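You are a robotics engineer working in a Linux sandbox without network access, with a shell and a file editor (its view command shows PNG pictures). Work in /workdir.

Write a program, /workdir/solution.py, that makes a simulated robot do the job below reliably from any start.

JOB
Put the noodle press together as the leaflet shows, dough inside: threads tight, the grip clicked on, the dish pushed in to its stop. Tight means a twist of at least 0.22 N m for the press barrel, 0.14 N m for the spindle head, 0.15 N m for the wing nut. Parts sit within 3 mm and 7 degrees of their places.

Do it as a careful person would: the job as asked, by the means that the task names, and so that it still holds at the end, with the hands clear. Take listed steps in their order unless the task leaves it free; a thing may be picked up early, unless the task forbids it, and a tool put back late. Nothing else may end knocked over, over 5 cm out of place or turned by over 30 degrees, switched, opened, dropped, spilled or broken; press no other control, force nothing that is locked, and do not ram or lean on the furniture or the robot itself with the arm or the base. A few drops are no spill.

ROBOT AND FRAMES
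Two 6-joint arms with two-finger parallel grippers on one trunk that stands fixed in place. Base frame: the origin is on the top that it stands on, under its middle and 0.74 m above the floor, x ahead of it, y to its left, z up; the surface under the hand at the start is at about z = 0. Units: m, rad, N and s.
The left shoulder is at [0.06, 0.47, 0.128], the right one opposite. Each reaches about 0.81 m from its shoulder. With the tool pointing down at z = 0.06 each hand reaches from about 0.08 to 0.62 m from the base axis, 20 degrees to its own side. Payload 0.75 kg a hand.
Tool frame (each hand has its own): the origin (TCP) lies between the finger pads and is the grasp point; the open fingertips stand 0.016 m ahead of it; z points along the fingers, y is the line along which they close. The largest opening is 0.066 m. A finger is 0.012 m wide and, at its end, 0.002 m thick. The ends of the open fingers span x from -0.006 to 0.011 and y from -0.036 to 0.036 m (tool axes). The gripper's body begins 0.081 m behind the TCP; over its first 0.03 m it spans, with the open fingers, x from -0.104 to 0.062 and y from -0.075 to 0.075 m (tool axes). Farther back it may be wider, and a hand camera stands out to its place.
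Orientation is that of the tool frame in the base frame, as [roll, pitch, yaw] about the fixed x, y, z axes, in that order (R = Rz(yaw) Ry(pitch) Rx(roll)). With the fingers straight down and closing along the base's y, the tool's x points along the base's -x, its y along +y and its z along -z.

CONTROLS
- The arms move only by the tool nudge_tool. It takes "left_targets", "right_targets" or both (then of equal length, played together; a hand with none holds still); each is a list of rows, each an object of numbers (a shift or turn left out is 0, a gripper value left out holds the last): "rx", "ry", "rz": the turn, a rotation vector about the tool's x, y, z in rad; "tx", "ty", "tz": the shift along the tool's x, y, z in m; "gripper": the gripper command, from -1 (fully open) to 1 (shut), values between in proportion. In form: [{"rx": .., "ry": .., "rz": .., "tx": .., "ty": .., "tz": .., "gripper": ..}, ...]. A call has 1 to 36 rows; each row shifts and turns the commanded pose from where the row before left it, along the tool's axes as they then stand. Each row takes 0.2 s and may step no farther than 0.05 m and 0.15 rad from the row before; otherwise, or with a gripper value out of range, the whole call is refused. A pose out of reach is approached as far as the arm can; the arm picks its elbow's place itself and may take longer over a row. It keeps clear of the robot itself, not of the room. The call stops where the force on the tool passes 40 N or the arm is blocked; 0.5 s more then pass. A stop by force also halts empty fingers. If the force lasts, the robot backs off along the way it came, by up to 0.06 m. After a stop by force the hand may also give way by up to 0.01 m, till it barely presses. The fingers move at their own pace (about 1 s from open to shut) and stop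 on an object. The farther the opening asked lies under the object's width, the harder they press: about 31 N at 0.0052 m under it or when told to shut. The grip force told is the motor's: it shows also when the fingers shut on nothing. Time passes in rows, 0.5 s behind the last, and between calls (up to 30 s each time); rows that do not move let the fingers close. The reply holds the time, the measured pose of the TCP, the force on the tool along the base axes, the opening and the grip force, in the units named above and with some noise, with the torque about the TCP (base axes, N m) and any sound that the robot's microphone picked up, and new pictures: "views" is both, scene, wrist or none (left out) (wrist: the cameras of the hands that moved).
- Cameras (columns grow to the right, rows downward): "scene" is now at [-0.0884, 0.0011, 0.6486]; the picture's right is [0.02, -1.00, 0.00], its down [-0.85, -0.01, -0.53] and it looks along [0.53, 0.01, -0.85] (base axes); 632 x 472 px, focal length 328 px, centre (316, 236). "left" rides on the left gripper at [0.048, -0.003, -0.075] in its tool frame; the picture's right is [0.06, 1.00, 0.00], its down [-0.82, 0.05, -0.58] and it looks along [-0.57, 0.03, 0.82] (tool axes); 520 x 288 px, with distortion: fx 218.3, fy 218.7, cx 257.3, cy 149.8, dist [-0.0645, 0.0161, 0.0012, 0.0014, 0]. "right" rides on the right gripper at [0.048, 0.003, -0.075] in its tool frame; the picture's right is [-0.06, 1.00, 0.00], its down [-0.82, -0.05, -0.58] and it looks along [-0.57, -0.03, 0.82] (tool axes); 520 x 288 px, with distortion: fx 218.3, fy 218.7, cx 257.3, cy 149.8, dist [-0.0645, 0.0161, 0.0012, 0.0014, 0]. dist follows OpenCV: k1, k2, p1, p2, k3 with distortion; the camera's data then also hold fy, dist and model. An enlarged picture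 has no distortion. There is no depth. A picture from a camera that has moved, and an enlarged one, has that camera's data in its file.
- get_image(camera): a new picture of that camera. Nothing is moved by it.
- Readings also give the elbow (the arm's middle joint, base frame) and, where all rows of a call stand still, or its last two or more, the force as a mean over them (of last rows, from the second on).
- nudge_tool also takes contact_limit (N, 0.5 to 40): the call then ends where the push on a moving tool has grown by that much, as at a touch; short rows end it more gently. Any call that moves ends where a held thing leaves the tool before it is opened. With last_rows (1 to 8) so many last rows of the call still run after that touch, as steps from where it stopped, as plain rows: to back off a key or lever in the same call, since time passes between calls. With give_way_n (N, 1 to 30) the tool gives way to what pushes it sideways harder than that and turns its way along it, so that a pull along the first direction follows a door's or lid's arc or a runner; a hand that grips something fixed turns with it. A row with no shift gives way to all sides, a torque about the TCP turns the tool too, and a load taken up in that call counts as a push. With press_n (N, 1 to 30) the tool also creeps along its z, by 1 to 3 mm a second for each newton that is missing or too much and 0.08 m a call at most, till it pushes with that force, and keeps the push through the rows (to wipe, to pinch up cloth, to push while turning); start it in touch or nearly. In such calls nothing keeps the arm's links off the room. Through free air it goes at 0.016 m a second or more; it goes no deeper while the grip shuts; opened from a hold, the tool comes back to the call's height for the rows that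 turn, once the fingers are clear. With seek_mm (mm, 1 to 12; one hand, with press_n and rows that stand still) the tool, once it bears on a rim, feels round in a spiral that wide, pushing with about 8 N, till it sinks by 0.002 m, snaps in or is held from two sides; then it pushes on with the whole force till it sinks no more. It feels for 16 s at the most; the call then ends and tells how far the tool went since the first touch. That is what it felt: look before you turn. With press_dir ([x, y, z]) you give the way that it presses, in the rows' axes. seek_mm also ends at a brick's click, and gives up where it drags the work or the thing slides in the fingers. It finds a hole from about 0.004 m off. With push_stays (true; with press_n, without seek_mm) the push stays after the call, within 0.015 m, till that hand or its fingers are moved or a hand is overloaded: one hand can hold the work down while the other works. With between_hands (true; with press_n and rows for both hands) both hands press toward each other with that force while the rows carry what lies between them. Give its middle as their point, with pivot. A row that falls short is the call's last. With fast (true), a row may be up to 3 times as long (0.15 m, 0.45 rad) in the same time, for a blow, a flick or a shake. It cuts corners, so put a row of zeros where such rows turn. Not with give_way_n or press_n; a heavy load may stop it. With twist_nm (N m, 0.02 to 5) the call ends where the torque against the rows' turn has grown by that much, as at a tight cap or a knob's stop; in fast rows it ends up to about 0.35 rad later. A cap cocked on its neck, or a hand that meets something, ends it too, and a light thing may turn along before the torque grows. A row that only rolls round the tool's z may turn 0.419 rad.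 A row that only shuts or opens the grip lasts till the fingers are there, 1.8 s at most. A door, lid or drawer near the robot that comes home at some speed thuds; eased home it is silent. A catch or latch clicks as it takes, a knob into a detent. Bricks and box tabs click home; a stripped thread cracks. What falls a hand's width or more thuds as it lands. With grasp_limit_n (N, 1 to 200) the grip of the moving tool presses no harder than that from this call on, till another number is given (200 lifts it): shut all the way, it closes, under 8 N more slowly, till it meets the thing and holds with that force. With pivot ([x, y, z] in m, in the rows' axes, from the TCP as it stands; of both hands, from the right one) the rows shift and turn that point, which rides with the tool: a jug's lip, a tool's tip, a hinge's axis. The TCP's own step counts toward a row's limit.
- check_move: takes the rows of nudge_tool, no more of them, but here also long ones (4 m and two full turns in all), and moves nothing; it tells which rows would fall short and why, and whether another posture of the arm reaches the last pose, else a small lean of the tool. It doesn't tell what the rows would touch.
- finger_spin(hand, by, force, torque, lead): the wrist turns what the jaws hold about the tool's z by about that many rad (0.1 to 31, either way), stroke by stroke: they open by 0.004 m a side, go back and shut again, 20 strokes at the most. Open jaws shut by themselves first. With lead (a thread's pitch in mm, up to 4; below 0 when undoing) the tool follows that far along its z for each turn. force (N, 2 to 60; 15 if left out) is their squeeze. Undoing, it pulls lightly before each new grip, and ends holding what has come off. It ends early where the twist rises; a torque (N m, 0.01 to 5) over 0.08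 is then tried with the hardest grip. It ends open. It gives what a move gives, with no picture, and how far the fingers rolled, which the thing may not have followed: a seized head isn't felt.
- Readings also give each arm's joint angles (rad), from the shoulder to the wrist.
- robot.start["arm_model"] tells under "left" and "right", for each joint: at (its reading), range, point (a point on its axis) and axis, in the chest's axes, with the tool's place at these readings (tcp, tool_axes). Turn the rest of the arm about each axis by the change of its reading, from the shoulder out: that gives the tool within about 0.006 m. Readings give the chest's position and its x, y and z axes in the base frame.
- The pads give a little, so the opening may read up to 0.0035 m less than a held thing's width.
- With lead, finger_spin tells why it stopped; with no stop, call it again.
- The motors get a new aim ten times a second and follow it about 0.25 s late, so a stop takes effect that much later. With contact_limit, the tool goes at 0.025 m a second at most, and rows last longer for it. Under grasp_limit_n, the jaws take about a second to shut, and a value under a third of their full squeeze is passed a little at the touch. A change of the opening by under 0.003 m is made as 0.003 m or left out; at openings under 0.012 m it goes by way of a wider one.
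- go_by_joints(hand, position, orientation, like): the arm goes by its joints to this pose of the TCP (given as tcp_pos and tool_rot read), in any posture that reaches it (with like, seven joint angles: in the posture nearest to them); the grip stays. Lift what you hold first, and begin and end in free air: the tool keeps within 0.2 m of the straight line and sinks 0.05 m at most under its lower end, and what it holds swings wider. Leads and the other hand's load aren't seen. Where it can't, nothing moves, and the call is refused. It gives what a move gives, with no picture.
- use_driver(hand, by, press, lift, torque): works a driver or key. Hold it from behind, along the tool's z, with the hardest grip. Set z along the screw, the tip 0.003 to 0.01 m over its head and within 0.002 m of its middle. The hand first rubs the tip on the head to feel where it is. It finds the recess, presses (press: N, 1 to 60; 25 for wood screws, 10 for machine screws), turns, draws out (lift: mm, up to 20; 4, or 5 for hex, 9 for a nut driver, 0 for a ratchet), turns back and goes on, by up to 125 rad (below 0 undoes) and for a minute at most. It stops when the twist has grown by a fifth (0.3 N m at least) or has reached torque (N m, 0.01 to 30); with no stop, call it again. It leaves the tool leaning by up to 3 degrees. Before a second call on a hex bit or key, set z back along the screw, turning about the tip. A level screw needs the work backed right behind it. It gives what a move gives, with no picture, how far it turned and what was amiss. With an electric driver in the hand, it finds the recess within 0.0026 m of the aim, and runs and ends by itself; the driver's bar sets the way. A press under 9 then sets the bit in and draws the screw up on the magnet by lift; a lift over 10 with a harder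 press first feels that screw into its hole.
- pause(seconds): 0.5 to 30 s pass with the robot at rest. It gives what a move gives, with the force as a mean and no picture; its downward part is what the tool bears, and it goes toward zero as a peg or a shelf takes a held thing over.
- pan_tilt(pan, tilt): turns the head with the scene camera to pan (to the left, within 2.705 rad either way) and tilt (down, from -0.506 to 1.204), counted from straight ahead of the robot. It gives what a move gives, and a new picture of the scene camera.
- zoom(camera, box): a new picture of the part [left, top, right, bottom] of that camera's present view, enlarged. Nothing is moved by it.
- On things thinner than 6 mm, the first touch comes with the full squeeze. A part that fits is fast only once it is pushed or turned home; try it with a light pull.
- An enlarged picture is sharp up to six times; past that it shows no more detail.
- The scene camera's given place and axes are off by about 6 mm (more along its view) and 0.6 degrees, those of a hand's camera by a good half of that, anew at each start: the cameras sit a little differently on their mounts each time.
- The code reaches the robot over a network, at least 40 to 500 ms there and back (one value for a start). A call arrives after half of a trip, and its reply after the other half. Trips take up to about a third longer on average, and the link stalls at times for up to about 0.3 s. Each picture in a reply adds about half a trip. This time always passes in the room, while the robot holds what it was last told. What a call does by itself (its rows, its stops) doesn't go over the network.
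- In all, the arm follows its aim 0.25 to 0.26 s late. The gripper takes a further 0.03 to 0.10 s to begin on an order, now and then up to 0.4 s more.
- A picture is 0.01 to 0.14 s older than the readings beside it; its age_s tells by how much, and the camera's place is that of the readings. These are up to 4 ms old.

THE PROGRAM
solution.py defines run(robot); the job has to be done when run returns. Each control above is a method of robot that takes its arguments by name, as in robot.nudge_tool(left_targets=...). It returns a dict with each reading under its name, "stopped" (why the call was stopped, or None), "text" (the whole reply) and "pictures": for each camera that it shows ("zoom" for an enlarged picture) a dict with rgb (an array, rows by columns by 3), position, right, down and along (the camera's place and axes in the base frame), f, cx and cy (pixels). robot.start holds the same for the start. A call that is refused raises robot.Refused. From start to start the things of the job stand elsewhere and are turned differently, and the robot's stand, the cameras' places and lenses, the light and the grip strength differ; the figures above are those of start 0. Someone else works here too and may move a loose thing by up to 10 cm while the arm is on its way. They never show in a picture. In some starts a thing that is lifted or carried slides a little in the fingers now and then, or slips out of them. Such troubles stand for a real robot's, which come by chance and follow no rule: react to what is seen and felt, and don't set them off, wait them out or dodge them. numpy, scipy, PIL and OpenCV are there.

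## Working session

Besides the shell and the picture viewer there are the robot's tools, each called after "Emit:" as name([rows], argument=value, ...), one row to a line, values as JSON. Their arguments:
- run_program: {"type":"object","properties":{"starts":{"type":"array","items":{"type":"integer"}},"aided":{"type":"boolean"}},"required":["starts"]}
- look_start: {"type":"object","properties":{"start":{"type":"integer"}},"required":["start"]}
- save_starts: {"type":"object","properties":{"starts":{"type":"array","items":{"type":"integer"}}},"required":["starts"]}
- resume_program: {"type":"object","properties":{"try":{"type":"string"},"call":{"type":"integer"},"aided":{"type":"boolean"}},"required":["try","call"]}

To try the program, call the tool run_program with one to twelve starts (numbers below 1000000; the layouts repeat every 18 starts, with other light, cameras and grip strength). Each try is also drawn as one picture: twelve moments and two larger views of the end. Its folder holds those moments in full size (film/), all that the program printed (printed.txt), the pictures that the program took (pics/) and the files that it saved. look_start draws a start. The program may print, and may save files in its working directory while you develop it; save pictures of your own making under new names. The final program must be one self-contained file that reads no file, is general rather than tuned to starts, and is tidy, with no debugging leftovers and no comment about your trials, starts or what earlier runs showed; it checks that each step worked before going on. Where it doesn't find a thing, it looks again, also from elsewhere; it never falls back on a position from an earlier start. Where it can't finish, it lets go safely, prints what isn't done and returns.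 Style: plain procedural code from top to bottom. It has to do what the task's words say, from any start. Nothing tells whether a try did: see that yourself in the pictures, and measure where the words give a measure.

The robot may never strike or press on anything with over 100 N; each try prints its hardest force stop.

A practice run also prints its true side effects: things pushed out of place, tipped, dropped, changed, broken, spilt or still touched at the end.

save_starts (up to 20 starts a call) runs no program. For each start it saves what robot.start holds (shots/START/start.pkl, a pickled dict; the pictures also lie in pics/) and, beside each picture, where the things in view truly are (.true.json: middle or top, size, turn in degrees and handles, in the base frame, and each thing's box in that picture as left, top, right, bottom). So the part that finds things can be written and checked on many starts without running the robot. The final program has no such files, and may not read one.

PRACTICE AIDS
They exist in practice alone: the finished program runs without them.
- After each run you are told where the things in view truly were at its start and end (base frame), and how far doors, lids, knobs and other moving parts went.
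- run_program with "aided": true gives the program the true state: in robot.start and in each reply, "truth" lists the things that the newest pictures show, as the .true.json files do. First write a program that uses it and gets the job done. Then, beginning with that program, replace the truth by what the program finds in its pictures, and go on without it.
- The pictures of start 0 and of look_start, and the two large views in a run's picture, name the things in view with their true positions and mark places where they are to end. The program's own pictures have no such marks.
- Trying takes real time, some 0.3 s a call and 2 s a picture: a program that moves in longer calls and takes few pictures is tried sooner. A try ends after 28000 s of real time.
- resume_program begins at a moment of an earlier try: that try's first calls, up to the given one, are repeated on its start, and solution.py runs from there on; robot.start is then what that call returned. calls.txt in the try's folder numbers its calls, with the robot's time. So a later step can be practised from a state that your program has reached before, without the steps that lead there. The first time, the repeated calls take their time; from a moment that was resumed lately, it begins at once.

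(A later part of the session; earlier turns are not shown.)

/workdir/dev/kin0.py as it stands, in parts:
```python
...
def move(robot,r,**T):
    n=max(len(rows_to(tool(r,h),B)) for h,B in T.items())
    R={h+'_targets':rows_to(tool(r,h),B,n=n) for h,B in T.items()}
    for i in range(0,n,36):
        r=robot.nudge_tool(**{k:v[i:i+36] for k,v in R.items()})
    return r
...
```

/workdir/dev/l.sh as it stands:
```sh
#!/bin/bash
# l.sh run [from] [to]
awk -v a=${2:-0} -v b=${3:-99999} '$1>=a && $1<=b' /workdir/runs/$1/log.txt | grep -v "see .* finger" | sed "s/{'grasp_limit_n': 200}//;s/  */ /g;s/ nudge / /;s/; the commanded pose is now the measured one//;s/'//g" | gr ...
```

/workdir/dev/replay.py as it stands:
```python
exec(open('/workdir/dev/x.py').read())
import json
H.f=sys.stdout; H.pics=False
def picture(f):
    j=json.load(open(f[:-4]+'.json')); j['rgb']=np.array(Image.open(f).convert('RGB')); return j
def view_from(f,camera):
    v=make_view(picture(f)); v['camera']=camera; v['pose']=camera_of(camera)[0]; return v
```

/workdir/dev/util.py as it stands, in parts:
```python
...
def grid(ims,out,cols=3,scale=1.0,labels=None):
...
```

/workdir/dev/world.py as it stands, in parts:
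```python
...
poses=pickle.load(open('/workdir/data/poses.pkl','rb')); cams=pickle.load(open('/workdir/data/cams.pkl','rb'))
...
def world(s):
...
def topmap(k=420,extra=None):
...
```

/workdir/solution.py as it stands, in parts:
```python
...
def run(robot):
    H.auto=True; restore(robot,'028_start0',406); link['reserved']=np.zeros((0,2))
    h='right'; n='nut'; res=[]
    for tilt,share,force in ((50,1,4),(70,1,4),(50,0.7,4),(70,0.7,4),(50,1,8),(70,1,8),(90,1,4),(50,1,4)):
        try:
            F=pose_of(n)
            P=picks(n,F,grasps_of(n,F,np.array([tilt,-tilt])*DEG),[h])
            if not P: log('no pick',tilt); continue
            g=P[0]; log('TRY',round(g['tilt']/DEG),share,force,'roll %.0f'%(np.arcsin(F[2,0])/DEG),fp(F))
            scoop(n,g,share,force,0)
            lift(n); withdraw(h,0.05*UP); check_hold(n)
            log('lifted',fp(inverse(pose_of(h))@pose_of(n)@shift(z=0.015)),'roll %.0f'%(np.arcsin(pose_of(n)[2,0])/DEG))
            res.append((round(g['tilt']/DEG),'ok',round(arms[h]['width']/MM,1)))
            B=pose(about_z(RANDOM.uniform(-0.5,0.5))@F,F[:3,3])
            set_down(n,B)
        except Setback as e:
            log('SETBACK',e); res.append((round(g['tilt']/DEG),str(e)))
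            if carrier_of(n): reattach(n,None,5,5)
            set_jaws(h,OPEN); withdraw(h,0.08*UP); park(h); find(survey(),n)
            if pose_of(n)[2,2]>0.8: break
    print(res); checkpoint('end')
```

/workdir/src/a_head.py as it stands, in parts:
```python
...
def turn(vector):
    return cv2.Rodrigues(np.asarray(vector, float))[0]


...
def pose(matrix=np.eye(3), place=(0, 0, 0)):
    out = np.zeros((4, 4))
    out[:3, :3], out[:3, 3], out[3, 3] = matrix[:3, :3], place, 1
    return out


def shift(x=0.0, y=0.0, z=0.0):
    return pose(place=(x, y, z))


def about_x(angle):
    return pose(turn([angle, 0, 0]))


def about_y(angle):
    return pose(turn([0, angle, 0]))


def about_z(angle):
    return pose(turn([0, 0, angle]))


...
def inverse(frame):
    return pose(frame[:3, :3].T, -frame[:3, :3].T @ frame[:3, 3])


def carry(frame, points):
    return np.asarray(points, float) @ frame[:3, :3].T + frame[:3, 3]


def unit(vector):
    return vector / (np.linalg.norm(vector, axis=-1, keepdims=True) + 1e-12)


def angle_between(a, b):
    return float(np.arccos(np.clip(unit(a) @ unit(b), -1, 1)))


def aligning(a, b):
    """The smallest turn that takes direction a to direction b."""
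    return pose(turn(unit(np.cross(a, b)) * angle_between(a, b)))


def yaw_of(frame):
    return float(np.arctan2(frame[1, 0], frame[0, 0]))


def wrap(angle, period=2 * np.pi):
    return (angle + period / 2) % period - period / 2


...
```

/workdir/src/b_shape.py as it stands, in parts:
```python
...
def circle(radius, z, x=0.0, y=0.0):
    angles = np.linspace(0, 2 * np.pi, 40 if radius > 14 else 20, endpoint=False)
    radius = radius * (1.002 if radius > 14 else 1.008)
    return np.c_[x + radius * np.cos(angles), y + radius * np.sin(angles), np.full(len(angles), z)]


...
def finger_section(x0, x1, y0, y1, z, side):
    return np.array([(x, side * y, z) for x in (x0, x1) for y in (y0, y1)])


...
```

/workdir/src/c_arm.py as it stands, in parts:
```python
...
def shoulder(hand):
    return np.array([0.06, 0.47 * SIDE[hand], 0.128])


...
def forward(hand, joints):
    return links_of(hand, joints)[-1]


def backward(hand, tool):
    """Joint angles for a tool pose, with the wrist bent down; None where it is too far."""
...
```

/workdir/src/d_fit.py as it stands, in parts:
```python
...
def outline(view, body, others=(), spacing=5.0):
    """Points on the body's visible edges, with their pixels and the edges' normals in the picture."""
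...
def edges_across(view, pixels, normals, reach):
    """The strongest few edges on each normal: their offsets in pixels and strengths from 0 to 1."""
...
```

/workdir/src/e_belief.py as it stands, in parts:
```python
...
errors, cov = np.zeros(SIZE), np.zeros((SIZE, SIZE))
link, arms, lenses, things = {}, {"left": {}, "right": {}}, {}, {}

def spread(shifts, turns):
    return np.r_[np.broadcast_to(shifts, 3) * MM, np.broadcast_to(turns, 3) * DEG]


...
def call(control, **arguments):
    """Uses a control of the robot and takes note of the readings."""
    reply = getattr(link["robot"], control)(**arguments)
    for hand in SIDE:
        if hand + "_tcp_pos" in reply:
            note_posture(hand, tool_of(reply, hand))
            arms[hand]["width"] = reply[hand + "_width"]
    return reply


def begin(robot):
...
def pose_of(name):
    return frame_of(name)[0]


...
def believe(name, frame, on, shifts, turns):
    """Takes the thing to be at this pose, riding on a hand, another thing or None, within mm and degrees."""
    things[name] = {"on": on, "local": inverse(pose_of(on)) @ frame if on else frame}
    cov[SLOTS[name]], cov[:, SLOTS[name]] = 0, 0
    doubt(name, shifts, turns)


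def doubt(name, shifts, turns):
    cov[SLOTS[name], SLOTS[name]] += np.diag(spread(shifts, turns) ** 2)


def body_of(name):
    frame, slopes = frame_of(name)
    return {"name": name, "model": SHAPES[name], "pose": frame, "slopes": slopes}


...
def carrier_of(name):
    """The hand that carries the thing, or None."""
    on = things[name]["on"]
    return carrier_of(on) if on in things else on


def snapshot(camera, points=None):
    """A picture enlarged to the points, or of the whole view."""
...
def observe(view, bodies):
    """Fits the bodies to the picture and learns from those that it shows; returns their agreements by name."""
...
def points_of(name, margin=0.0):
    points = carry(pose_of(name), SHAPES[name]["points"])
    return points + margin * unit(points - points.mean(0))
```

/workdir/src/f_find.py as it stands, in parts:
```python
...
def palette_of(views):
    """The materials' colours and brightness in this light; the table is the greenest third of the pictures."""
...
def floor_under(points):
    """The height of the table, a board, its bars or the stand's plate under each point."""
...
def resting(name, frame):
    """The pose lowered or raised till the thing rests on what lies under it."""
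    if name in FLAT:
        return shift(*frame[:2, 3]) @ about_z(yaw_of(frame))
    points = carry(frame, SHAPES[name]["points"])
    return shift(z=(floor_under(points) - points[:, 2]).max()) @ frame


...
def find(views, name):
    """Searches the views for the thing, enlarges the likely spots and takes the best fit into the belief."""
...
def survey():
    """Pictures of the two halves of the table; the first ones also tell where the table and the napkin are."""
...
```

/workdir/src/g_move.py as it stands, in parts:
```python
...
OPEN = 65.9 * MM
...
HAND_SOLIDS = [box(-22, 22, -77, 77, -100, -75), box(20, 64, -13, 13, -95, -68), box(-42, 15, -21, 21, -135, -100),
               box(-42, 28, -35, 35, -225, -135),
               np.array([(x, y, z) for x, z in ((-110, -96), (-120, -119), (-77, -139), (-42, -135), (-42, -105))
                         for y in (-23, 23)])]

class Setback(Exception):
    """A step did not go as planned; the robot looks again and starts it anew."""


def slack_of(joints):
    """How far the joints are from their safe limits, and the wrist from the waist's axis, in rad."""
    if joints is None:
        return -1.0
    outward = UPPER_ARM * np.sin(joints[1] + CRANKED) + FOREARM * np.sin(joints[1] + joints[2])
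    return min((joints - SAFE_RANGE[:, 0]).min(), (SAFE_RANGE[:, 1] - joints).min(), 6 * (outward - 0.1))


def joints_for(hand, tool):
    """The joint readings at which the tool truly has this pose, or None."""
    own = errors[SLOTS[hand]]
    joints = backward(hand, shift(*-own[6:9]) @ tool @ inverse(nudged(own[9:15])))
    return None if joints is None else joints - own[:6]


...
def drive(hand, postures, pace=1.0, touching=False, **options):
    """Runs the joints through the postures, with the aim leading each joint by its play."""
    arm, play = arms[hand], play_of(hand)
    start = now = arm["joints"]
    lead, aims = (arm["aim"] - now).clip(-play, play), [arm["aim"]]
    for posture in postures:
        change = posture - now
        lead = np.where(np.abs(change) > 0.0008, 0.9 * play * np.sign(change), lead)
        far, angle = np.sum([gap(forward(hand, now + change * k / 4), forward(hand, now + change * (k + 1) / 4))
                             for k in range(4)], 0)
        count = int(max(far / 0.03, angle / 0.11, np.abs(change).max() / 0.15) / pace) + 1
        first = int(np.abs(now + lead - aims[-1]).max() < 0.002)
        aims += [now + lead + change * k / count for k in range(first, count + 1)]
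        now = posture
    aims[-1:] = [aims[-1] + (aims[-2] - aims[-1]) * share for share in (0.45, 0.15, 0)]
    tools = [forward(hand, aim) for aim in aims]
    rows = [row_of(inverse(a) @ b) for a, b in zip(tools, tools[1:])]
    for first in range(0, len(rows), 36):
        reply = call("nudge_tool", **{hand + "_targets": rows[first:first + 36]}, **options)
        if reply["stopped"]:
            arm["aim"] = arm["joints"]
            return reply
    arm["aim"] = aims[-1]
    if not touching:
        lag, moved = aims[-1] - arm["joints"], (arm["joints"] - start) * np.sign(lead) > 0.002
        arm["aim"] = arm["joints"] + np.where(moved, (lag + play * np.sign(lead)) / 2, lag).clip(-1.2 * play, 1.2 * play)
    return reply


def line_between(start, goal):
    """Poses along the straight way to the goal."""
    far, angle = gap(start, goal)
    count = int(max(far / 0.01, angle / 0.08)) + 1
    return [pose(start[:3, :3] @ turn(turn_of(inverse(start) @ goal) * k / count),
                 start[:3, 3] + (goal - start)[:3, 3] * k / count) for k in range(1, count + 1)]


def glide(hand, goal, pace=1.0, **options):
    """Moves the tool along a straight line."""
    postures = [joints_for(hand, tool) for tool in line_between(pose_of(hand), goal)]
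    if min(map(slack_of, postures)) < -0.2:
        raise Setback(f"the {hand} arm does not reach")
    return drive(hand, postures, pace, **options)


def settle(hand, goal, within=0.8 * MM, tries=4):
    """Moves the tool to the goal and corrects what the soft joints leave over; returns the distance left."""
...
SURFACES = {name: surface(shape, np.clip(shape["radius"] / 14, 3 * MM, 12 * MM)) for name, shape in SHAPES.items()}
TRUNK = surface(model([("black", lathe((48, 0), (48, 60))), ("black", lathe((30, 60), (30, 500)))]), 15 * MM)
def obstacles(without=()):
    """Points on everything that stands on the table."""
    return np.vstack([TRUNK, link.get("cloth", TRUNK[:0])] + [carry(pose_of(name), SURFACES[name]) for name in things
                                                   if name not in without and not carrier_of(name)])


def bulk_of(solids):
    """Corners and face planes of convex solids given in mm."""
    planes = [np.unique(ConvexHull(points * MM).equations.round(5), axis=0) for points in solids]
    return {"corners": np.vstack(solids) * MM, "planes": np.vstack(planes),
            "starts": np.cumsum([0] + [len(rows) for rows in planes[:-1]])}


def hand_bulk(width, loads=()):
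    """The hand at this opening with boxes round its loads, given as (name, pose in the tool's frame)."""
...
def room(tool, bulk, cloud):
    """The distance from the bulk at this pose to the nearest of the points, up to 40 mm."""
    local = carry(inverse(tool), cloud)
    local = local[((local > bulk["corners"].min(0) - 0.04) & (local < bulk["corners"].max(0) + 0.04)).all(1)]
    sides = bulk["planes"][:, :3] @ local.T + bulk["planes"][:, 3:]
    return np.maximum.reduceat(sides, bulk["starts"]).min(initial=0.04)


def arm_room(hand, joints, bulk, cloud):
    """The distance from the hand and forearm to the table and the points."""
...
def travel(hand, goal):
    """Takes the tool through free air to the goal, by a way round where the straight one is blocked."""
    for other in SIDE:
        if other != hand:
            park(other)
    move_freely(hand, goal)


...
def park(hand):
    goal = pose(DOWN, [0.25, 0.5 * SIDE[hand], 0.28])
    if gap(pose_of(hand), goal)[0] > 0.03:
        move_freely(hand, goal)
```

View /tmp/a.png

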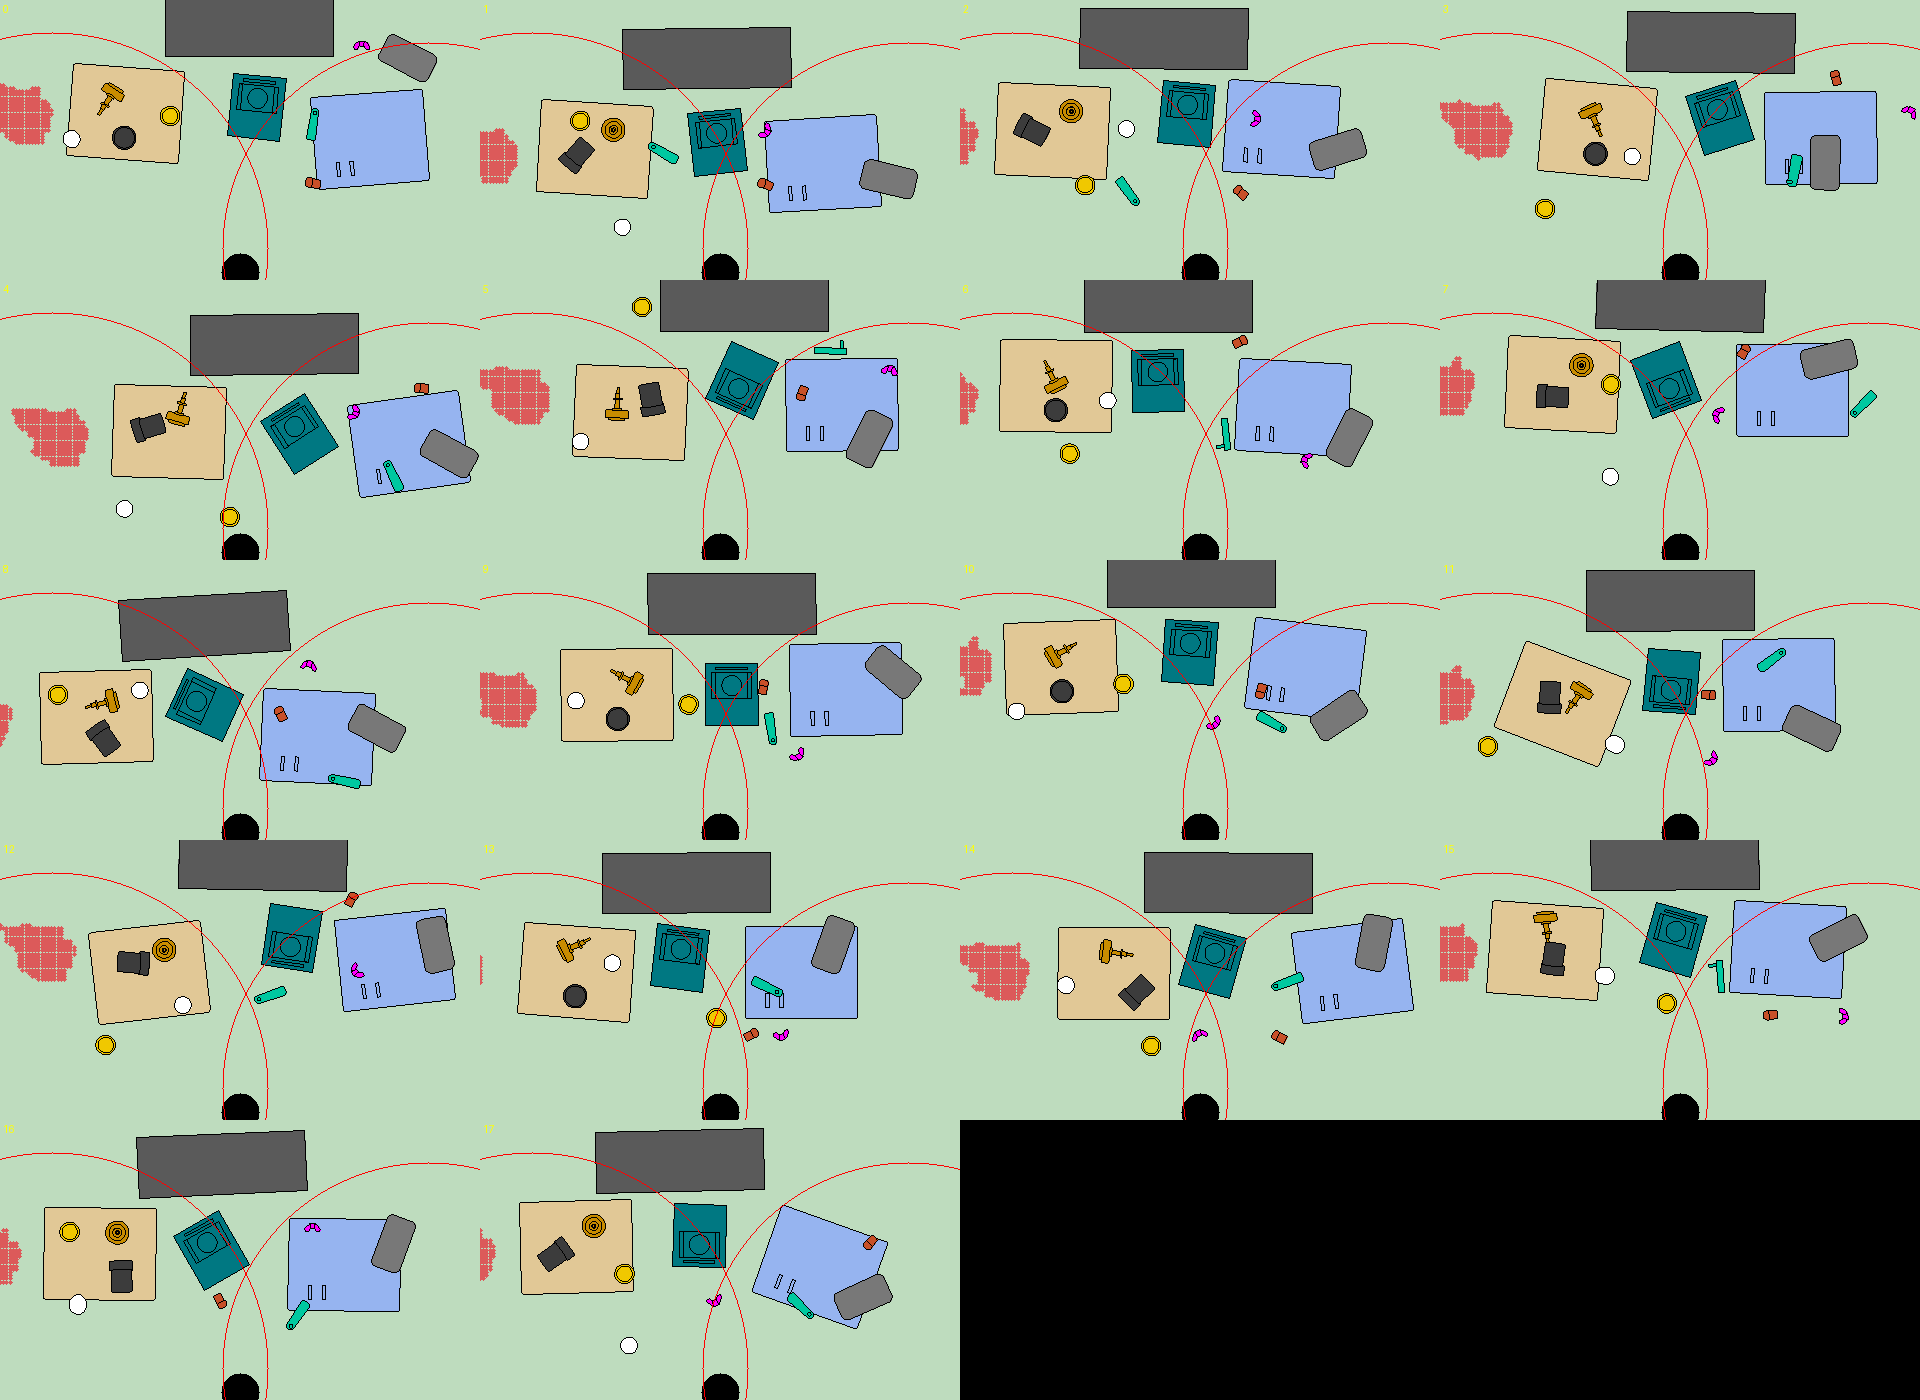

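```bash
cd /workdir; ls runs/011_start0 | grep -v -E "^v0|pkl" ; grep -n -i -E "drag|stand" runs/011_start0/*.py | head -20; for r in 008 009 012 013; do ls -d runs/${r}_*; done; sed -n 48,52p runs/011_start0/calls.txt | cut -c1-300; W=170 dev/l.sh 013_start0 | head -40
```

```text
calls.txt
film
film.png
log.txt
pics
printed.txt
solution.py
6:    g=grasp_at([0,0,54],azim('stand',50),-16*DEG)
7:    log(slack_of(joints_for(h,pose_of('stand')@g)))
8:    take(h,'stand',g,49*MM)
9:    goal=shift(0.27,-0.03,0.003)@about_z(yaw_of(pose_of('stand'))+20*DEG)
10:    settle(h,tool_for('stand',goal),3*MM,2)
11:    glide(h,shift(z=-pose_of('stand')[2,3])@pose_of(h))
12:    F=resting('stand',pose_of('stand')); believe('stand',F,None,[3,3,0.3],[.1,.1,3]); let_go(h,'stand',None,[3,3,0.3],[.1,.1,3]); look(h); state()
13:    g=grasp_at([0,0,54],azim('stand',-30),0)
14:    take(h,'stand',g,49*MM)
16:    settle(h,tool_for('stand',goal),3*MM,2)
17:    F=resting('stand',pose_of('stand')); believe('stand',F,None,[3,3,0.3],[.1,.1,3]); let_go(h,'stand',None,[3,3,0.3],[.1,.1,3]); look(h)
18:    park(h); look('scene',points_of('stand',0.02)); state(); checkpoint('stand')
23:        F=pose_of('die'); S=pose_of('stand')
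28:        log('rel',fp(inverse(pose_of('stand'))@pose_of('die')))
31:        settle(h,seat(z),tries=2); log('rel',fp(inverse(pose_of('stand'))@pose_of('die')))
32:    look(h,points_of('die',0.03)); log('rel',fp(inverse(pose_of('stand'))@pose_of('die')))
33:    let_go(h,'die','stand',1,2,0.04); look(h,points_of('die',0.03)); log('rel',fp(things['die']['local']))
runs/008_start0
runs/009_start0
runs/009_start27
runs/012_start0
runs/012_start5
runs/013_start0
48 80.3 s nudge_tool
49 84.6 s nudge_tool
50 86.2 s nudge_tool
51 87.2 s nudge_tool
52 88.2 s nudge_tool

75 t0 see scene stand 0.68/0.3 cam 0.7/0.05
75 t0 True [257.1 -18.7 -0.1] z[0.1 0.0]^ yaw-163
76 t123 R 1 [248.3 -500.3 275.2] z[0.1 1.6]v yaw-180 F [3.0 1.4 1.5] Mz-0.12 w65.5/0 
77 t128 R 23 [256.6 -19.9 127.3] z[-0.4 -0.7]v yaw-73 F [-5.0 -12.8 -2.0] Mz-0.13 w65.5/0 
78 t130 R 4 [256.5 -17.0 132.5] z[-0.3 -0.2]v yaw-72 F [-1.3 -4.5 -4.3] Mz-0.14 w65.5/0 
79 t130 see right stand 0.71/1.9 cam 1.6/0.32
80 t132 R 7 [255.5 -18.0 89.8] z[-0.6 -0.4]v yaw-72 F [0.0 2.2 3.8] Mz-0.09 w65.5/0 
81 t132 see right stand 0.75/0.3 cam 0.2/0.14
82 t134 R 6 [256.7 -17.7 62.4] z[-0.1 -0.2]v yaw-73 F [2.2 2.1 3.4] Mz0.06 w65.5/0 
83 t136 R 4 [256.2 -16.9 62.9] z[0.0 0.4]v yaw-73 F [6.6 13.4 -0.6] Mz-0.06 w65.5/0 
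84 t137 R 4 [255.2 -16.6 65.4] z[0.1 0.5]v yaw-73 F [1.9 3.4 -3.1] Mz-0.11 w65.5/0 
85 t138 R 4 [255.8 -18.7 61.7] z[-0.3 -0.4]v yaw-72 F [-5.0 -9.1 -0.3] Mz-0.09 w65.5/0 
86 t140 R 1 [256.8 -17.9 61.6] z[-0.2 -0.1]v yaw-72 F [-2.3 -5.1 0.4] Mz-0.04 w50.0/31 
87 t142 R 5 [255.1 -24.2 62.4] z[-0.8 -1.9]v yaw-72 F [-2.9 -5.1 -16.4] Mz-0.01 w50.0/32 
88 t142 see scene blue 0.47/0.2 crank 0.81/0.0 grip 0.75/0.0 cam 0.0/0.00
90 t145 R 5 [254.0 -26.8 64.1] z[-1.1 -2.8]v yaw-72 F [-1.6 -5.5 -19.4] Mz0.17 w50.0/31 
91 t145 see scene blue 0.48/0.1 crank 0.81/0.0 grip 0.79/0.0 cam 0.0/0.00
93 t148 R 5 [253.7 -27.6 70.7] z[-1.4 -3.4]v yaw-72 F [-3.2 -5.7 -20.1] Mz-0.01 w50.0/31 
94 t148 see scene blue 0.49/0.1 crank 0.83/0.0 grip 0.81/0.0 cam 0.0/0.00
96 t152 R 5 [253.1 -27.8 78.1] z[-1.8 -4.0]v yaw-72 F [-1.5 -2.6 -21.3] Mz0.11 w50.0/31 
97 t152 see scene blue 0.49/0.1 crank 0.82/0.0 grip 0.80/0.0 cam 0.0/0.00
99 t154 see right stand 0.74/2.2 cam 0.0/0.01
99 t154 see right NONE of beige,blue,dish,head,dough,barrel,die,crank,grip,nut cam 0.0/0.00
99 t154 [251.5 -30.9 16.9] z[1.5 1.5]^ yaw-163
100 t158 R 36 [240.8 -23.1 94.2] z[1.4 -2.4]v yaw-41 F [1.6 2.5 0.0] Mz0.02 w0.0/24 stopped in row 16 (right hand): the held thing left the tool
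101 t158 see right NONE of stand cam 0.0/0.00
101 t158 see right NONE of beige,blue,dish,head,dough,barrel,die,crank,grip,nut cam 0.0/0.00
```

```bash
cd /workdir; cp -r src old/src2; python - <<'E'
s=open('src/g_move.py').read()
a=s.index('class Setback'); b=s.index('def slack_of')
s=s[:a]+s[b:]
s=s.replace('''        if reply["stopped"]:
            arm["aim"] = arm["joints"]
            return reply
''','''        if reply["stopped"] or "out of reach" in reply["text"]:
            arm["aim"] = arm["joints"]
            return {**reply, "stopped": reply["stopped"] or "out of reach"}
''')
s=s.replace('''    return np.vstack([TRUNK, link.get("cloth", TRUNK[:0])] + [carry(pose_of(name), SURFACES[name]) for name in things
                                                   if name not in without and not carrier_of(name)])''',
'''    clouds = [carry(pose_of(name), SURFACES[name]) for name in things if name not in without and not carrier_of(name)]
    return np.vstack([TRUNK, link.get("cloth", TRUNK[:0]), *clouds])''')
open('src/g_move.py','w').write(s)
s=open('src/e_belief.py').read()
s=s.replace('''def spread(shifts''','''class Setback(Exception):
    """A step did not go as planned; the robot looks again and starts it anew."""


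def spread(shifts''',1)
s=s.replace('''    reply = getattr(link["robot"], control)(**arguments)
''','''    try:
        reply = getattr(link["robot"], control)(**arguments)
    except link["robot"].Refused as refusal:
        raise Setback(f"{control} was refused: {refusal}") from None
''')
s=s.replace('''def body_of(name):''','''def supposing(poses, question, *arguments):
    """The answer to the question if the things had these poses; a pose of None takes the thing away."""
    present = dict(things)
    for name, frame in poses.items():
        things[name] = {"on": None, "local": frame}
        if frame is None:
            del things[name]
    try:
        return question(*arguments)
    finally:
        things.clear()
        things.update(present)


def body_of(name):''',1)
open('src/e_belief.py','w').write(s)
E
cat > src/h_hold.py <<'E'


# ---------------------------------------------------------------- choosing a grasp

PINCH = np.array([1.0, 0, 9]) * MM
# Where each thing is pinched (mm), its width there (mm) and the squeeze (N); the crank has its pin as well.
HOLDS = {"stand": ((0, 0, 53.5), 49, 200), "die": ((0, 0, 9.5), 48.2, 200), "barrel": ((0, 0, 48), 50.2, 200),
         "dough": ((0, 0, 32), 39, 2), "head": ((0, 0, 15), 57.8, 200), "crank": ((2, 0, 9.5), 22.6, 200),
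         "nut": ((0, 0, 14.5), 39.8, 200), "grip": ((0, 0, 19), 21.5, 200), "dish": ((30, 34.3, 13), 2.8, 200),
         "pin": ((57.2, 0, 25), 7.6, 200)}
TILTS = np.array([0, 15, 30, 40, 45, 50, 55, 70, 90, 110, 130, 135]) * DEG
TILTS = np.r_[TILTS, -TILTS[1:]]
BODY = bulk_of(HAND_SOLIDS)


def grasp_at(point, azimuth, tilt=0.0, roll=0.0):
    """The tool's pose in a thing's frame that pinches it at the point (mm); tilt 0 is from straight above."""
    return shift(*np.array(point) * MM) @ about_z(azimuth) @ about_x(roll) @ about_y(tilt) @ DOWN @ shift(*-PINCH)


def grasps_of(name, frame, tilts=TILTS):
    """Ways to hold a thing that has this pose, with the fingers side by side and pointing more or less down."""
    upright = frame[2, 2] > 0.8
    hold = "pin" if name == "crank" and not upright else name
    point, width, force = HOLDS[hold]
    if name == "dish":
        ways = [(np.multiply(point, (end, side, 1)), azimuth, -12 * DEG * side * np.cos(azimuth))
                for end in (1, -1) for side in (1, -1) for azimuth in (0, np.pi)]
    elif hold == "crank":
        ways = [(point, azimuth, 0) for azimuth in (0, np.pi)]
    elif hold == "nut":
        ways = [(point, azimuth, 0) for azimuth in (np.pi / 2, -np.pi / 2)]
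    else:
        across = np.arctan2(frame[2, 1], frame[2, 0])
        ways = [(point, across + turned * DEG, 0) for turned in range(0, 360, 15 if abs(frame[2, 2]) > 0.8 else 180)]
    low = name == "nut" and not upright and abs(frame[2, 0]) > 0.1
    grasps = [{"pose": grasp_at(point, azimuth, tilt, roll), "hold": hold, "azimuth": azimuth, "tilt": tilt,
               "low": low, "width": width * MM, "open": min(OPEN, (width + (9 if low else 20)) * MM), "force": force}
              for point, azimuth, roll in ways for tilt in tilts if not low or 60 * DEG < abs(tilt) < 120 * DEG]
    return [grasp for grasp in grasps if (frame @ grasp["pose"])[2, 2] < -0.6]


def finger_points(grasp):
    """Corners along the fingers' lower ends, open and shut."""
    return np.vstack([finger_section(-3 - 0.29 * up, 8 + 0.23 * up, 0, 2 + 0.42 * up, 16 - up, side) * MM
                      + [0, side * width / 2, 0] for up in (0, 6, 14) for side in (1, -1)
                      for width in (grasp["open"], grasp["width"])])


def above_floor(frame, grasp):
    """The tool's pose for the grasp, raised so that the fingertips stay clear of what the thing lies on."""
    tool = frame @ grasp["pose"]
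    points = carry(tool, finger_points(grasp))
    return shift(z=max(0, (floor_under(points) + 1.2 * MM - points[:, 2]).max())) @ tool


def way_to(tool):
    """The tool's poses on its approach, which is short high up, where the arms' reach is scarce."""
    return [tool @ shift(z=-back) for back in ((0.07, 0.03, 0) if tool[2, 3] < 0.12 else (0.028, 0.014, 0))]


def ease_of(hand, tools):
    """How far from its joints' limits the arm stays at the first and last of the poses."""
    return min(slack_of(joints_for(hand, tool)) for tool in (tools[0], tools[-1]))


def room_for(hand, name, tools, opening):
    """The clearance of the fingers and of the rest of the arm at these poses."""
    parts, everything, bulk = obstacles((name, "beige", "blue")), obstacles((name,)), hand_bulk(opening)
    return (min(room(tool, bulk, parts) for tool in tools),
            min(arm_room(hand, joints_for(hand, tool), BODY, everything) for tool in tools))


def picks(name, frame, grasps, hands, count=30):
    """Those of the grasps that one of the arms can reach with room to spare, best first."""
    options = []
    for grasp in grasps:
        for hand in hands:
            if ease_of(hand, way_to(frame @ grasp["pose"])) > 0:
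                tool = above_floor(frame, grasp)
                ease, lifted = ease_of(hand, way_to(tool)), gap(tool, frame @ grasp["pose"])[0] / MM
                if ease > 0 and lifted < (14 if grasp["low"] else 6):
                    cost = 3 * max(0, 0.4 - ease) + 0.15 * lifted + 1 + tool[2, 2] + RANDOM.uniform(0, 0.05)
                    options.append({**grasp, "hand": hand, "tool": tool, "cost": cost + grasp.get("cost", 0)})
    found = []
    for option in sorted(options, key=lambda option: option["cost"]):
        fingers, body = room_for(option["hand"], name, way_to(option["tool"]), option["open"])
        if fingers > (1.5 * MM if option["tool"][2, 3] < 0.06 else -MM) and body > 5 * MM:
            option["cost"] += max(0, 1 - fingers / (12 * MM)) + max(0, 1 - body / (20 * MM))
            found.append(option)
            if len(found) == count:
                break
    return sorted(found, key=lambda option: option["cost"])


# ---------------------------------------------------------------- taking and setting down

def reattach(name, on, shifts, turns):
    believe(name, pose_of(name), on, shifts, turns)


def spot(name, camera, shifts, turns):
    """Looks for a thing where it should be, then more widely; tells whether it was seen."""
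    for scale in (1, 3):
        doubt(name, np.multiply(shifts, scale), np.multiply(turns, scale))
        if name in look(camera, points_of(name, 0.02)):
            return True
    return False


def approach(name, grasp):
    """Brings the open hand close to a thing, looking at it twice on the way."""
    hand = grasp["hand"]
    set_jaws(hand, grasp["open"])
    travel(hand, way_to(above_floor(pose_of(name), grasp))[0])
    for stage in (0, 1):
        settle(hand, way_to(above_floor(pose_of(name), grasp))[stage], 4 * MM, 2)
        if not spot(name, hand, [1.5, 1.5, 0.2], [1, 1, 2]):
            link["missed"] = name
            raise Setback(f"the {name} is not where it was")


def pinch(name, grasp, width, force):
    """Shuts the fingers on the thing, which they move to their middle."""
    hand = grasp["hand"]
    set_jaws(hand, width, force)
    if not -4.5 * MM < arms[hand]["width"] - grasp["width"] < 3 * MM:
        withdraw(hand, 4 * MM * UP)
        raise Setback(f"the {name} is not between the fingers")
    arms[hand]["held"] = arms[hand]["width"]
    offset = (inverse(pose_of(hand)) @ pose_of(name) @ grasp["pose"])[1, 3]
    believe(name, shift(*-offset * pose_of(hand)[:3, 1]) @ pose_of(name), hand, 1.0, 2.0)


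def scoop(name, grasp):
    """Catches a nut that lies on a wing tip lightly by its tips, rolls it level and slides the fingers deeper."""
    hand = grasp["hand"]
    glide(hand, shift(z=-4 * MM) @ above_floor(pose_of(name), grasp), touching=True)
    pinch(name, grasp, grasp["width"] - 8 * MM, 4)
    frame = pose_of(name)
    level = frame @ about_z(wrap(np.arctan2(frame[2, 1], frame[2, 0]) - np.pi / 2, np.pi))
    glide(hand, tool_for(name, shift(z=MM) @ level), 0.5, touching=True)
    if holds(hand):
        glide(hand, shift(z=-14 * MM) @ pose_of(hand), 0.5, touching=True)
    pinch(name, grasp, grasp["width"] - 8 * MM, grasp["force"])
    doubt(name, [3, 0.3, 3], 4)


def take(name, grasp):
    approach(name, grasp)
    settle(grasp["hand"], shift(z=3 * MM * grasp["low"]) @ above_floor(pose_of(name), grasp), 1.2 * MM, 5)
    if grasp["low"]:
        scoop(name, grasp)
    else:
        pinch(name, grasp, 0, grasp["force"])


def tool_for(name, frame):
    """The pose of the carrying tool that puts the thing at this pose."""
    return frame @ inverse(things[name]["local"])


def holds(hand):
    return arms[hand]["width"] > arms[hand]["held"] - 5 * MM


def check_hold(name):
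    """Makes sure that the thing is still held, and looks where it sits in the fingers."""
    hand = carrier_of(name)
    if not holds(hand):
        raise Setback(f"the {name} has left the fingers")
    if not spot(name, hand, [1.5, 0.3, 1.5], [1, 3, 1]) and name != "dough":
        raise Setback(f"the {name} has slid in the fingers")


def withdraw(hand, way, pace=1.0):
    """Shifts the tool by as much of this way as the arm can reach."""
    for share in np.linspace(1, 0.1, 10):
        goal = shift(*way * share) @ pose_of(hand)
        if slack_of(joints_for(hand, goal)) > -0.1:
            glide(hand, goal, pace)
            return


def lift(name):
    withdraw(carrier_of(name), 0.035 * UP, 0.6)
    check_hold(name)


def let_go(name, on, shifts, turns, back=0.06):
    """Eases the push, opens the fingers and draws the hand back."""
    hand = carrier_of(name)
    drive(hand, [arms[hand]["joints"]], touching=True)
    reattach(name, on, shifts, turns)
    set_jaws(hand, min(OPEN, arms[hand]["width"] + 18 * MM))
    withdraw(hand, -back * pose_of(hand)[:3, 2])


def set_down(name, frame):
    hand = carrier_of(name)
    travel(hand, tool_for(name, shift(z=0.03) @ frame))
    check_hold(name)
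    settle(hand, tool_for(name, shift(z=6 * MM) @ frame), 2 * MM, 3)
    for depth in (1, 3):
        glide(hand, tool_for(name, shift(z=-depth * MM) @ frame), touching=True)
    let_go(name, None, [2, 2, 0], [1, 1, 4])
    upright = frame[2, 2] > 0.9
    frame = aligning(frame[:3, 2], UP) @ frame if upright else frame
    believe(name, resting(name, pose(frame, pose_of(name)[:3, 3])), None, 0.7, 1)
    if not spot(name, hand, [2, 2, 0.2], [1, 1, 4] if upright else [7, 7, 4]):
        link["missed"] = name
        raise Setback(f"the {name} did not stay where it was set down")


# ---------------------------------------------------------------- fetching a part

# The tilt in degrees at which a part lies on its side.
SIDEWAYS = {"barrel": 94, "dough": 90, "head": 113, "pin": 90, "nut": 90, "grip": 87}
LEAN = (-56 * DEG, 46 * DEG)


def free_spots(name):
    """Level places on the table or a board with free room round them, as (x, y, z, room)."""
    spots = GRID[::10, ::10][cv2.erode(link["table"], np.ones((41, 41)))[::10, ::10] > 0]
    cloud = np.vstack([obstacles((name, "beige", "blue"))[::5, :2], link["reserved"]])
    rim = circle(1, 0)[::2] * (np.linalg.norm((SHAPES[name]["points"] - SHAPES[name]["middle"])[:, :2], axis=1).max()
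                               + 10 * MM)
    found = []
    for x, y in spots[(spots[:, 0] > 0.1) & (np.abs(spots[:, 1]) < 0.5)]:
        heights = floor_under(np.vstack([rim, 0.5 * rim]) + [x, y, 0])
        free = np.linalg.norm(cloud - [x, y], axis=1).min() - np.linalg.norm(rim[0])
        if np.ptp(heights) < MM and free > 0.012:
            found.append((x, y, heights[0], free))
    return np.array(found).reshape(-1, 4)


def place_for(name, grasp, pitch, spots, good):
    """A pose at one of the spots, for which good holds, where the hand can set the thing down; or None."""
    hand, rest = grasp["hand"], about_y(pitch) @ about_z(-grasp["azimuth"])
    rest = shift(*-carry(rest, SHAPES[name]["middle"]) * [1, 1, 0]) @ rest
    rest = shift(z=-carry(rest, SHAPES[name]["points"])[:, 2].min()) @ rest
    rests, tries = [about_z(heading) @ rest for heading in np.arange(12) * 30 * DEG], 0
    for x, y, z, _ in spots[np.linalg.norm(spots[:, :2] - shoulder(hand)[:2], axis=1) < 0.7]:
        frames = [shift(x, y, z) @ rest for rest in rests]
        ways = [way_to(frame @ grasp["pose"]) for frame in frames]
        eases = np.array([min(ease_of(hand, way), 0.5) + RANDOM.uniform(0, 0.02) for way in ways])
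        for index in np.argsort(-eases)[:(eases > 0.12).sum()][:4]:
            fingers, body = room_for(hand, name, ways[index], grasp["open"])
            if fingers > 12 * MM and body > 7 * MM and good(frames[index]):
                return frames[index]
            tries += 1
        if tries > 60:
            break
    return None


def next_move(name, hands, ready):
    """A grasp and a place that bring a part nearer to being ready for these hands: upright and within reach."""
    frame, spots = pose_of(name), free_spots(name)
    far = np.min([np.linalg.norm(spots[:, :2] - shoulder(hand)[:2], axis=1) for hand in hands], 0)
    costs = (0.5 * np.linalg.norm(spots[:, :2] - frame[:2, 3], axis=1) - 5 * np.minimum(spots[:, 3], 0.07)
             + 2 * np.maximum(np.abs(far - 0.39) - 0.07, 0) + RANDOM.uniform(0, 0.03, len(spots)))
    spots, far = spots[np.argsort(costs)], far[np.argsort(costs)]
    options = picks(name, frame, grasps_of(name, frame), SIDE, 200)
    lying = SIDEWAYS.get(options[0]["hold"], 0) * DEG if options else 0
    standing = [0, 15 * DEG] if options and options[0]["low"] else [0]

    def can_stand(place):
        return picks(name, place, grasps_of(name, place, TILTS[(TILTS > LEAN[0]) & (TILTS < LEAN[1])]), SIDE, 1)

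    def anywhere(place):
        return True

    for pitches, within, good in ((standing, 0.57, ready), (standing, 1, anywhere), ({lying, -lying}, 1, can_stand)):
        moves = [(grasp, pitch) for grasp in options for pitch in pitches if LEAN[0] < grasp["tilt"] + pitch < LEAN[1]]
        kinds = {(grasp["hand"], grasp["tilt"], pitch): (grasp, pitch) for grasp, pitch in moves[::-1]}
        for grasp, pitch in sorted(kinds.values(), key=lambda move: move[0]["cost"] + abs(move[0]["tilt"] + move[1]) / 2
                                   + 0.5 * (move[0]["hand"] not in hands)):
            place = place_for(name, grasp, pitch, spots[far < within], good)
            if place is not None:
                return grasp, place
    raise Setback(f"no arm can get at the {name}")


def move_on(name, hands, ready):
    grasp, place = next_move(name, hands, ready)
    take(name, grasp)
    lift(name)
    set_down(name, place)


def fetch(name, hands, ready):
    """Takes a part with a grasp that ready offers, first standing it up or passing it on if there is none."""
    for _ in range(5):
        options = ready(pose_of(name))
        if options:
            take(name, options[0])
            lift(name)
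            return
        move_on(name, hands, ready)
    raise Setback(f"the {name} does not get within reach")
E
cat > src/i_steps.py <<'E'


# ---------------------------------------------------------------- planning the way onto the press

# What each part goes on; then, in mm in that thing's frame, the x of its axis
# and the heights at which it enters, is let go, and sits in the end.
SEATS = {"die": ("stand", 0, 57, 55, 52.2), "barrel": ("stand", 0, 63, 52, 45), "dough": ("barrel", 0, 76, 53, 17),
         "head": ("barrel", 0, 76, 64.6, 58), "crank": ("head", 0, 83, 54.4, 54.4), "nut": ("head", 0, 83, 73, 69),
         "grip": ("crank", 57.2, 35, 15, 15), "dish": ("stand", 26.7, 8.5, 8.5, 8.5)}
# The threads' pitch (mm) and the twist that makes them tight (N m).
THREADS = {"barrel": (4, 0.22), "head": (3, 0.14), "nut": (2, 0.15)}
DISH_ENTRY = 106
ALL_ROUND = np.arange(0, 360, 20) * DEG


def seat_of(name, height, yaw=0.0):
    """The part's pose upright on its axis at this height (mm), turned against what it goes on."""
    base, x, entry = SEATS[name][:3]
    place = carry(pose_of(base), [x * MM, 0, entry * MM]) + (height - entry) * MM * UP
    return shift(*place) @ about_z(yaw_of(pose_of(base)) + yaw)


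def lane_at(x, height, yaw):
    """The dish's pose on its way under the bridge, in mm along the stand and over its plate."""
    return pose_of("stand") @ shift(x * MM, 0, (SEATS["dish"][2] + height) * MM) @ about_z(yaw)


def way_in(name, yaw):
    """The part's poses over its entry, at its entry and where it is let go."""
    _, x, entry, release, _ = SEATS[name]
    if name == "dish":
        return [lane_at(DISH_ENTRY, 25, yaw), lane_at(DISH_ENTRY, 0, yaw), lane_at(x, 0, yaw)]
    return [seat_of(name, height, yaw) for height in (entry + 15, entry, release)]


def misfit_of(name):
    """How far a part is from its place: in mm to the side and upward, and in degrees of tilt."""
    base, x, _, _, height = SEATS[name]
    local = inverse(pose_of(base)) @ pose_of(name)
    side = np.hypot(local[0, 3] / MM - x, local[1, 3] / MM)
    return side, local[2, 3] / MM - height, angle_between(local[:3, 2], UP) / DEG


def best_yaw(name, hand, hold, yaws):
    """The cheapest of these turns of a part, held with the tool at this pose in its frame: (cost, yaw)."""
    ways = [(yaw, [frame @ hold for frame in way_in(name, yaw)]) for yaw in yaws]
    eases = [min(slack_of(joints_for(hand, tool)) for tool in tools) for _, tools in ways]
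    best = (np.inf, None)
    for index in np.argsort(eases)[::-1]:
        yaw, tools = ways[index]
        cost = 3 * max(0, 0.4 - eases[index])
        if eases[index] < 0.02 or cost >= best[0] - 0.05:
            break
        fingers, body = room_for(hand, name, tools, min(OPEN, (HOLDS[name][1] + 18) * MM))
        cost += max(0, 1 - fingers / (6 * MM)) + max(0, 1 - body / (25 * MM))
        if fingers > 0 and body > 6 * MM and cost < best[0]:
            best = (cost, yaw)
    return best


def readiness(name, yaws):
    """The hands that can put the part on, and a function that lists their grasps for it at a given pose."""
    costs = {}
    tilts = np.array([0] if name in (*THREADS, "grip") else [0, 15, -15, 30, -30]) * DEG

    def grasps_for(hand, frame):
        grasps = []
        for grasp in grasps_of(name, frame, tilts):
            key = (hand, grasp["tilt"] if name in ROUND else grasp["pose"].tobytes())
            if key not in costs:
                costs[key] = best_yaw(name, hand, grasp["pose"], yaws)[0] + abs(grasp["tilt"])
            grasps.append({**grasp, "cost": costs[key]})
        return [grasp for grasp in grasps if np.isfinite(grasp["cost"])]

    def ready(frame):
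        if frame[2, 2] < 0.8:
            return []
        options = [option for hand in hands for option in picks(name, frame, grasps_for(hand, frame), [hand], 8)]
        return sorted(options, key=lambda option: option["cost"])

    hands = [hand for hand in SIDE if grasps_for(hand, np.eye(4))]
    if not hands:
        raise Setback(f"no arm can put the {name} on")
    return hands, ready


def dish_cost(hand):
    grasps = grasps_of("dish", np.eye(4), np.array([0, 15, -15, 30, -30]) * DEG)
    return min(best_yaw("dish", hand, grasp["pose"], [0])[0] + abs(grasp["tilt"])
               for grasp in grasps if grasp["pose"][0, 3] > 0)


def crank_yaws():
    """The crank's ways onto its square that leave the most room for the grip and the dish."""
    def later_cost():
        hold = grasp_at(HOLDS["grip"][0], 0)
        return (min(best_yaw("grip", hand, hold, ALL_ROUND)[0] + (hand != nearest_hand("grip")) for hand in SIDE)
                + supposing({"grip": seat_of("grip", SEATS["grip"][4])}, lambda: min(
                    dish_cost(hand) + (hand != dish_hand) for hand in SIDE)))

    yaws, dish_hand = np.arange(4) * np.pi / 2, nearest_hand("dish")
    costs = np.array([supposing({"crank": seat_of("crank", SEATS["crank"][4], yaw)}, later_cost) for yaw in yaws])
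    return yaws[costs <= costs.min() + 0.3]


def nearest_hand(name):
    return "left" if pose_of(name)[1, 3] > 0 else "right"


# ---------------------------------------------------------------- bringing the stand within reach

PLATE = np.array([(x, y, 0) for x in np.linspace(-55.8, 100.4, 9) for y in np.linspace(-65.6, 65.6, 7)]) * MM
# The highest that the tool comes over the ring with each part (m).
TOOL_HEIGHTS = {"die": 0.09, "barrel": 0.135, "dough": 0.177, "head": 0.16, "crank": 0.205, "nut": 0.225, "grip": 0.21}


def swept(goal):
    """Points on the table that the stand passes over on its way to the goal."""
    frames = [pose_of("stand"), *line_between(pose_of("stand"), goal)[::-3]]
    return np.vstack([carry(frame, PLATE) for frame in frames])


def board_gap(points):
    """The distance from the points to the nearest board; below zero where they overlap."""
    return min([(np.abs(carry(inverse(pose_of(name)), points)[:, :2]) - SHAPES[name]["points"][:, :2].max(0))
                .max(1).min() for name in ("beige", "blue") if name in things], default=1.0)


def in_the_way(goal):
    """The parts on the stand's way, or too near the goal to be taken once the press stands there."""
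    lane, names = swept(goal)[:, None, :2], []
    for name in SEATS:
        points = points_of(name)[::7, :2]
        awkward = pose_of(name)[2, 2] < 0.8 or name in ("crank", "dish")
        if (np.linalg.norm(points - goal[:2, 3], axis=1).min() < (0.115 if awkward else 0.07)
                or gap(goal, pose_of("stand"))[0] > MM and np.linalg.norm(lane - points, axis=2).min() < 0.025):
            names.append(name)
    return names


def reach_costs(name, goal):
    """For each hand, how hard the part is to put on with the stand at the goal, passing it over included."""
    costs = {}
    for hand in SIDE:
        ease = slack_of(joints_for(hand, pose(DOWN, goal[:3, 3] + TOOL_HEIGHTS[name] * UP)))
        passing = np.linalg.norm((pose_of(name)[:3, 3] - shoulder(hand))[:2]) > 0.55 and hand != nearest_hand(name)
        costs[hand] = 2.5 * max(0, 0.35 - ease) + passing * (0.9 if pose_of(name)[2, 2] > 0.8 else 0.6)
        if ease < 0.08:
            costs[hand] = np.inf
    return costs


def pull_for(goal):
    """A grasp on the stand's ring that reaches to the goal, with the fingers closing along the way; or None."""
    frame = pose_of("stand")
    way, grasps = unit((goal - frame)[:3, 3]), grasps_of("stand", frame, np.array([0, 15, -15, 22, -22]) * DEG)
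    grasps = [{**grasp, "cost": 1 - abs((frame @ grasp["pose"])[:3, 1] @ way) + abs(grasp["tilt"])} for grasp in grasps
              if abs((frame @ grasp["pose"])[:3, 1] @ way) > 0.6]
    for grasp in picks("stand", frame, grasps, SIDE):
        hand, tools = grasp["hand"], [step @ grasp["pose"] for step in line_between(frame, goal)[::-4]]
        if min(ease_of(hand, way_to(tool)) for tool in tools) > 0 and room_for(hand, "stand", tools, OPEN)[1] > 0.01:
            return grasp
    return None


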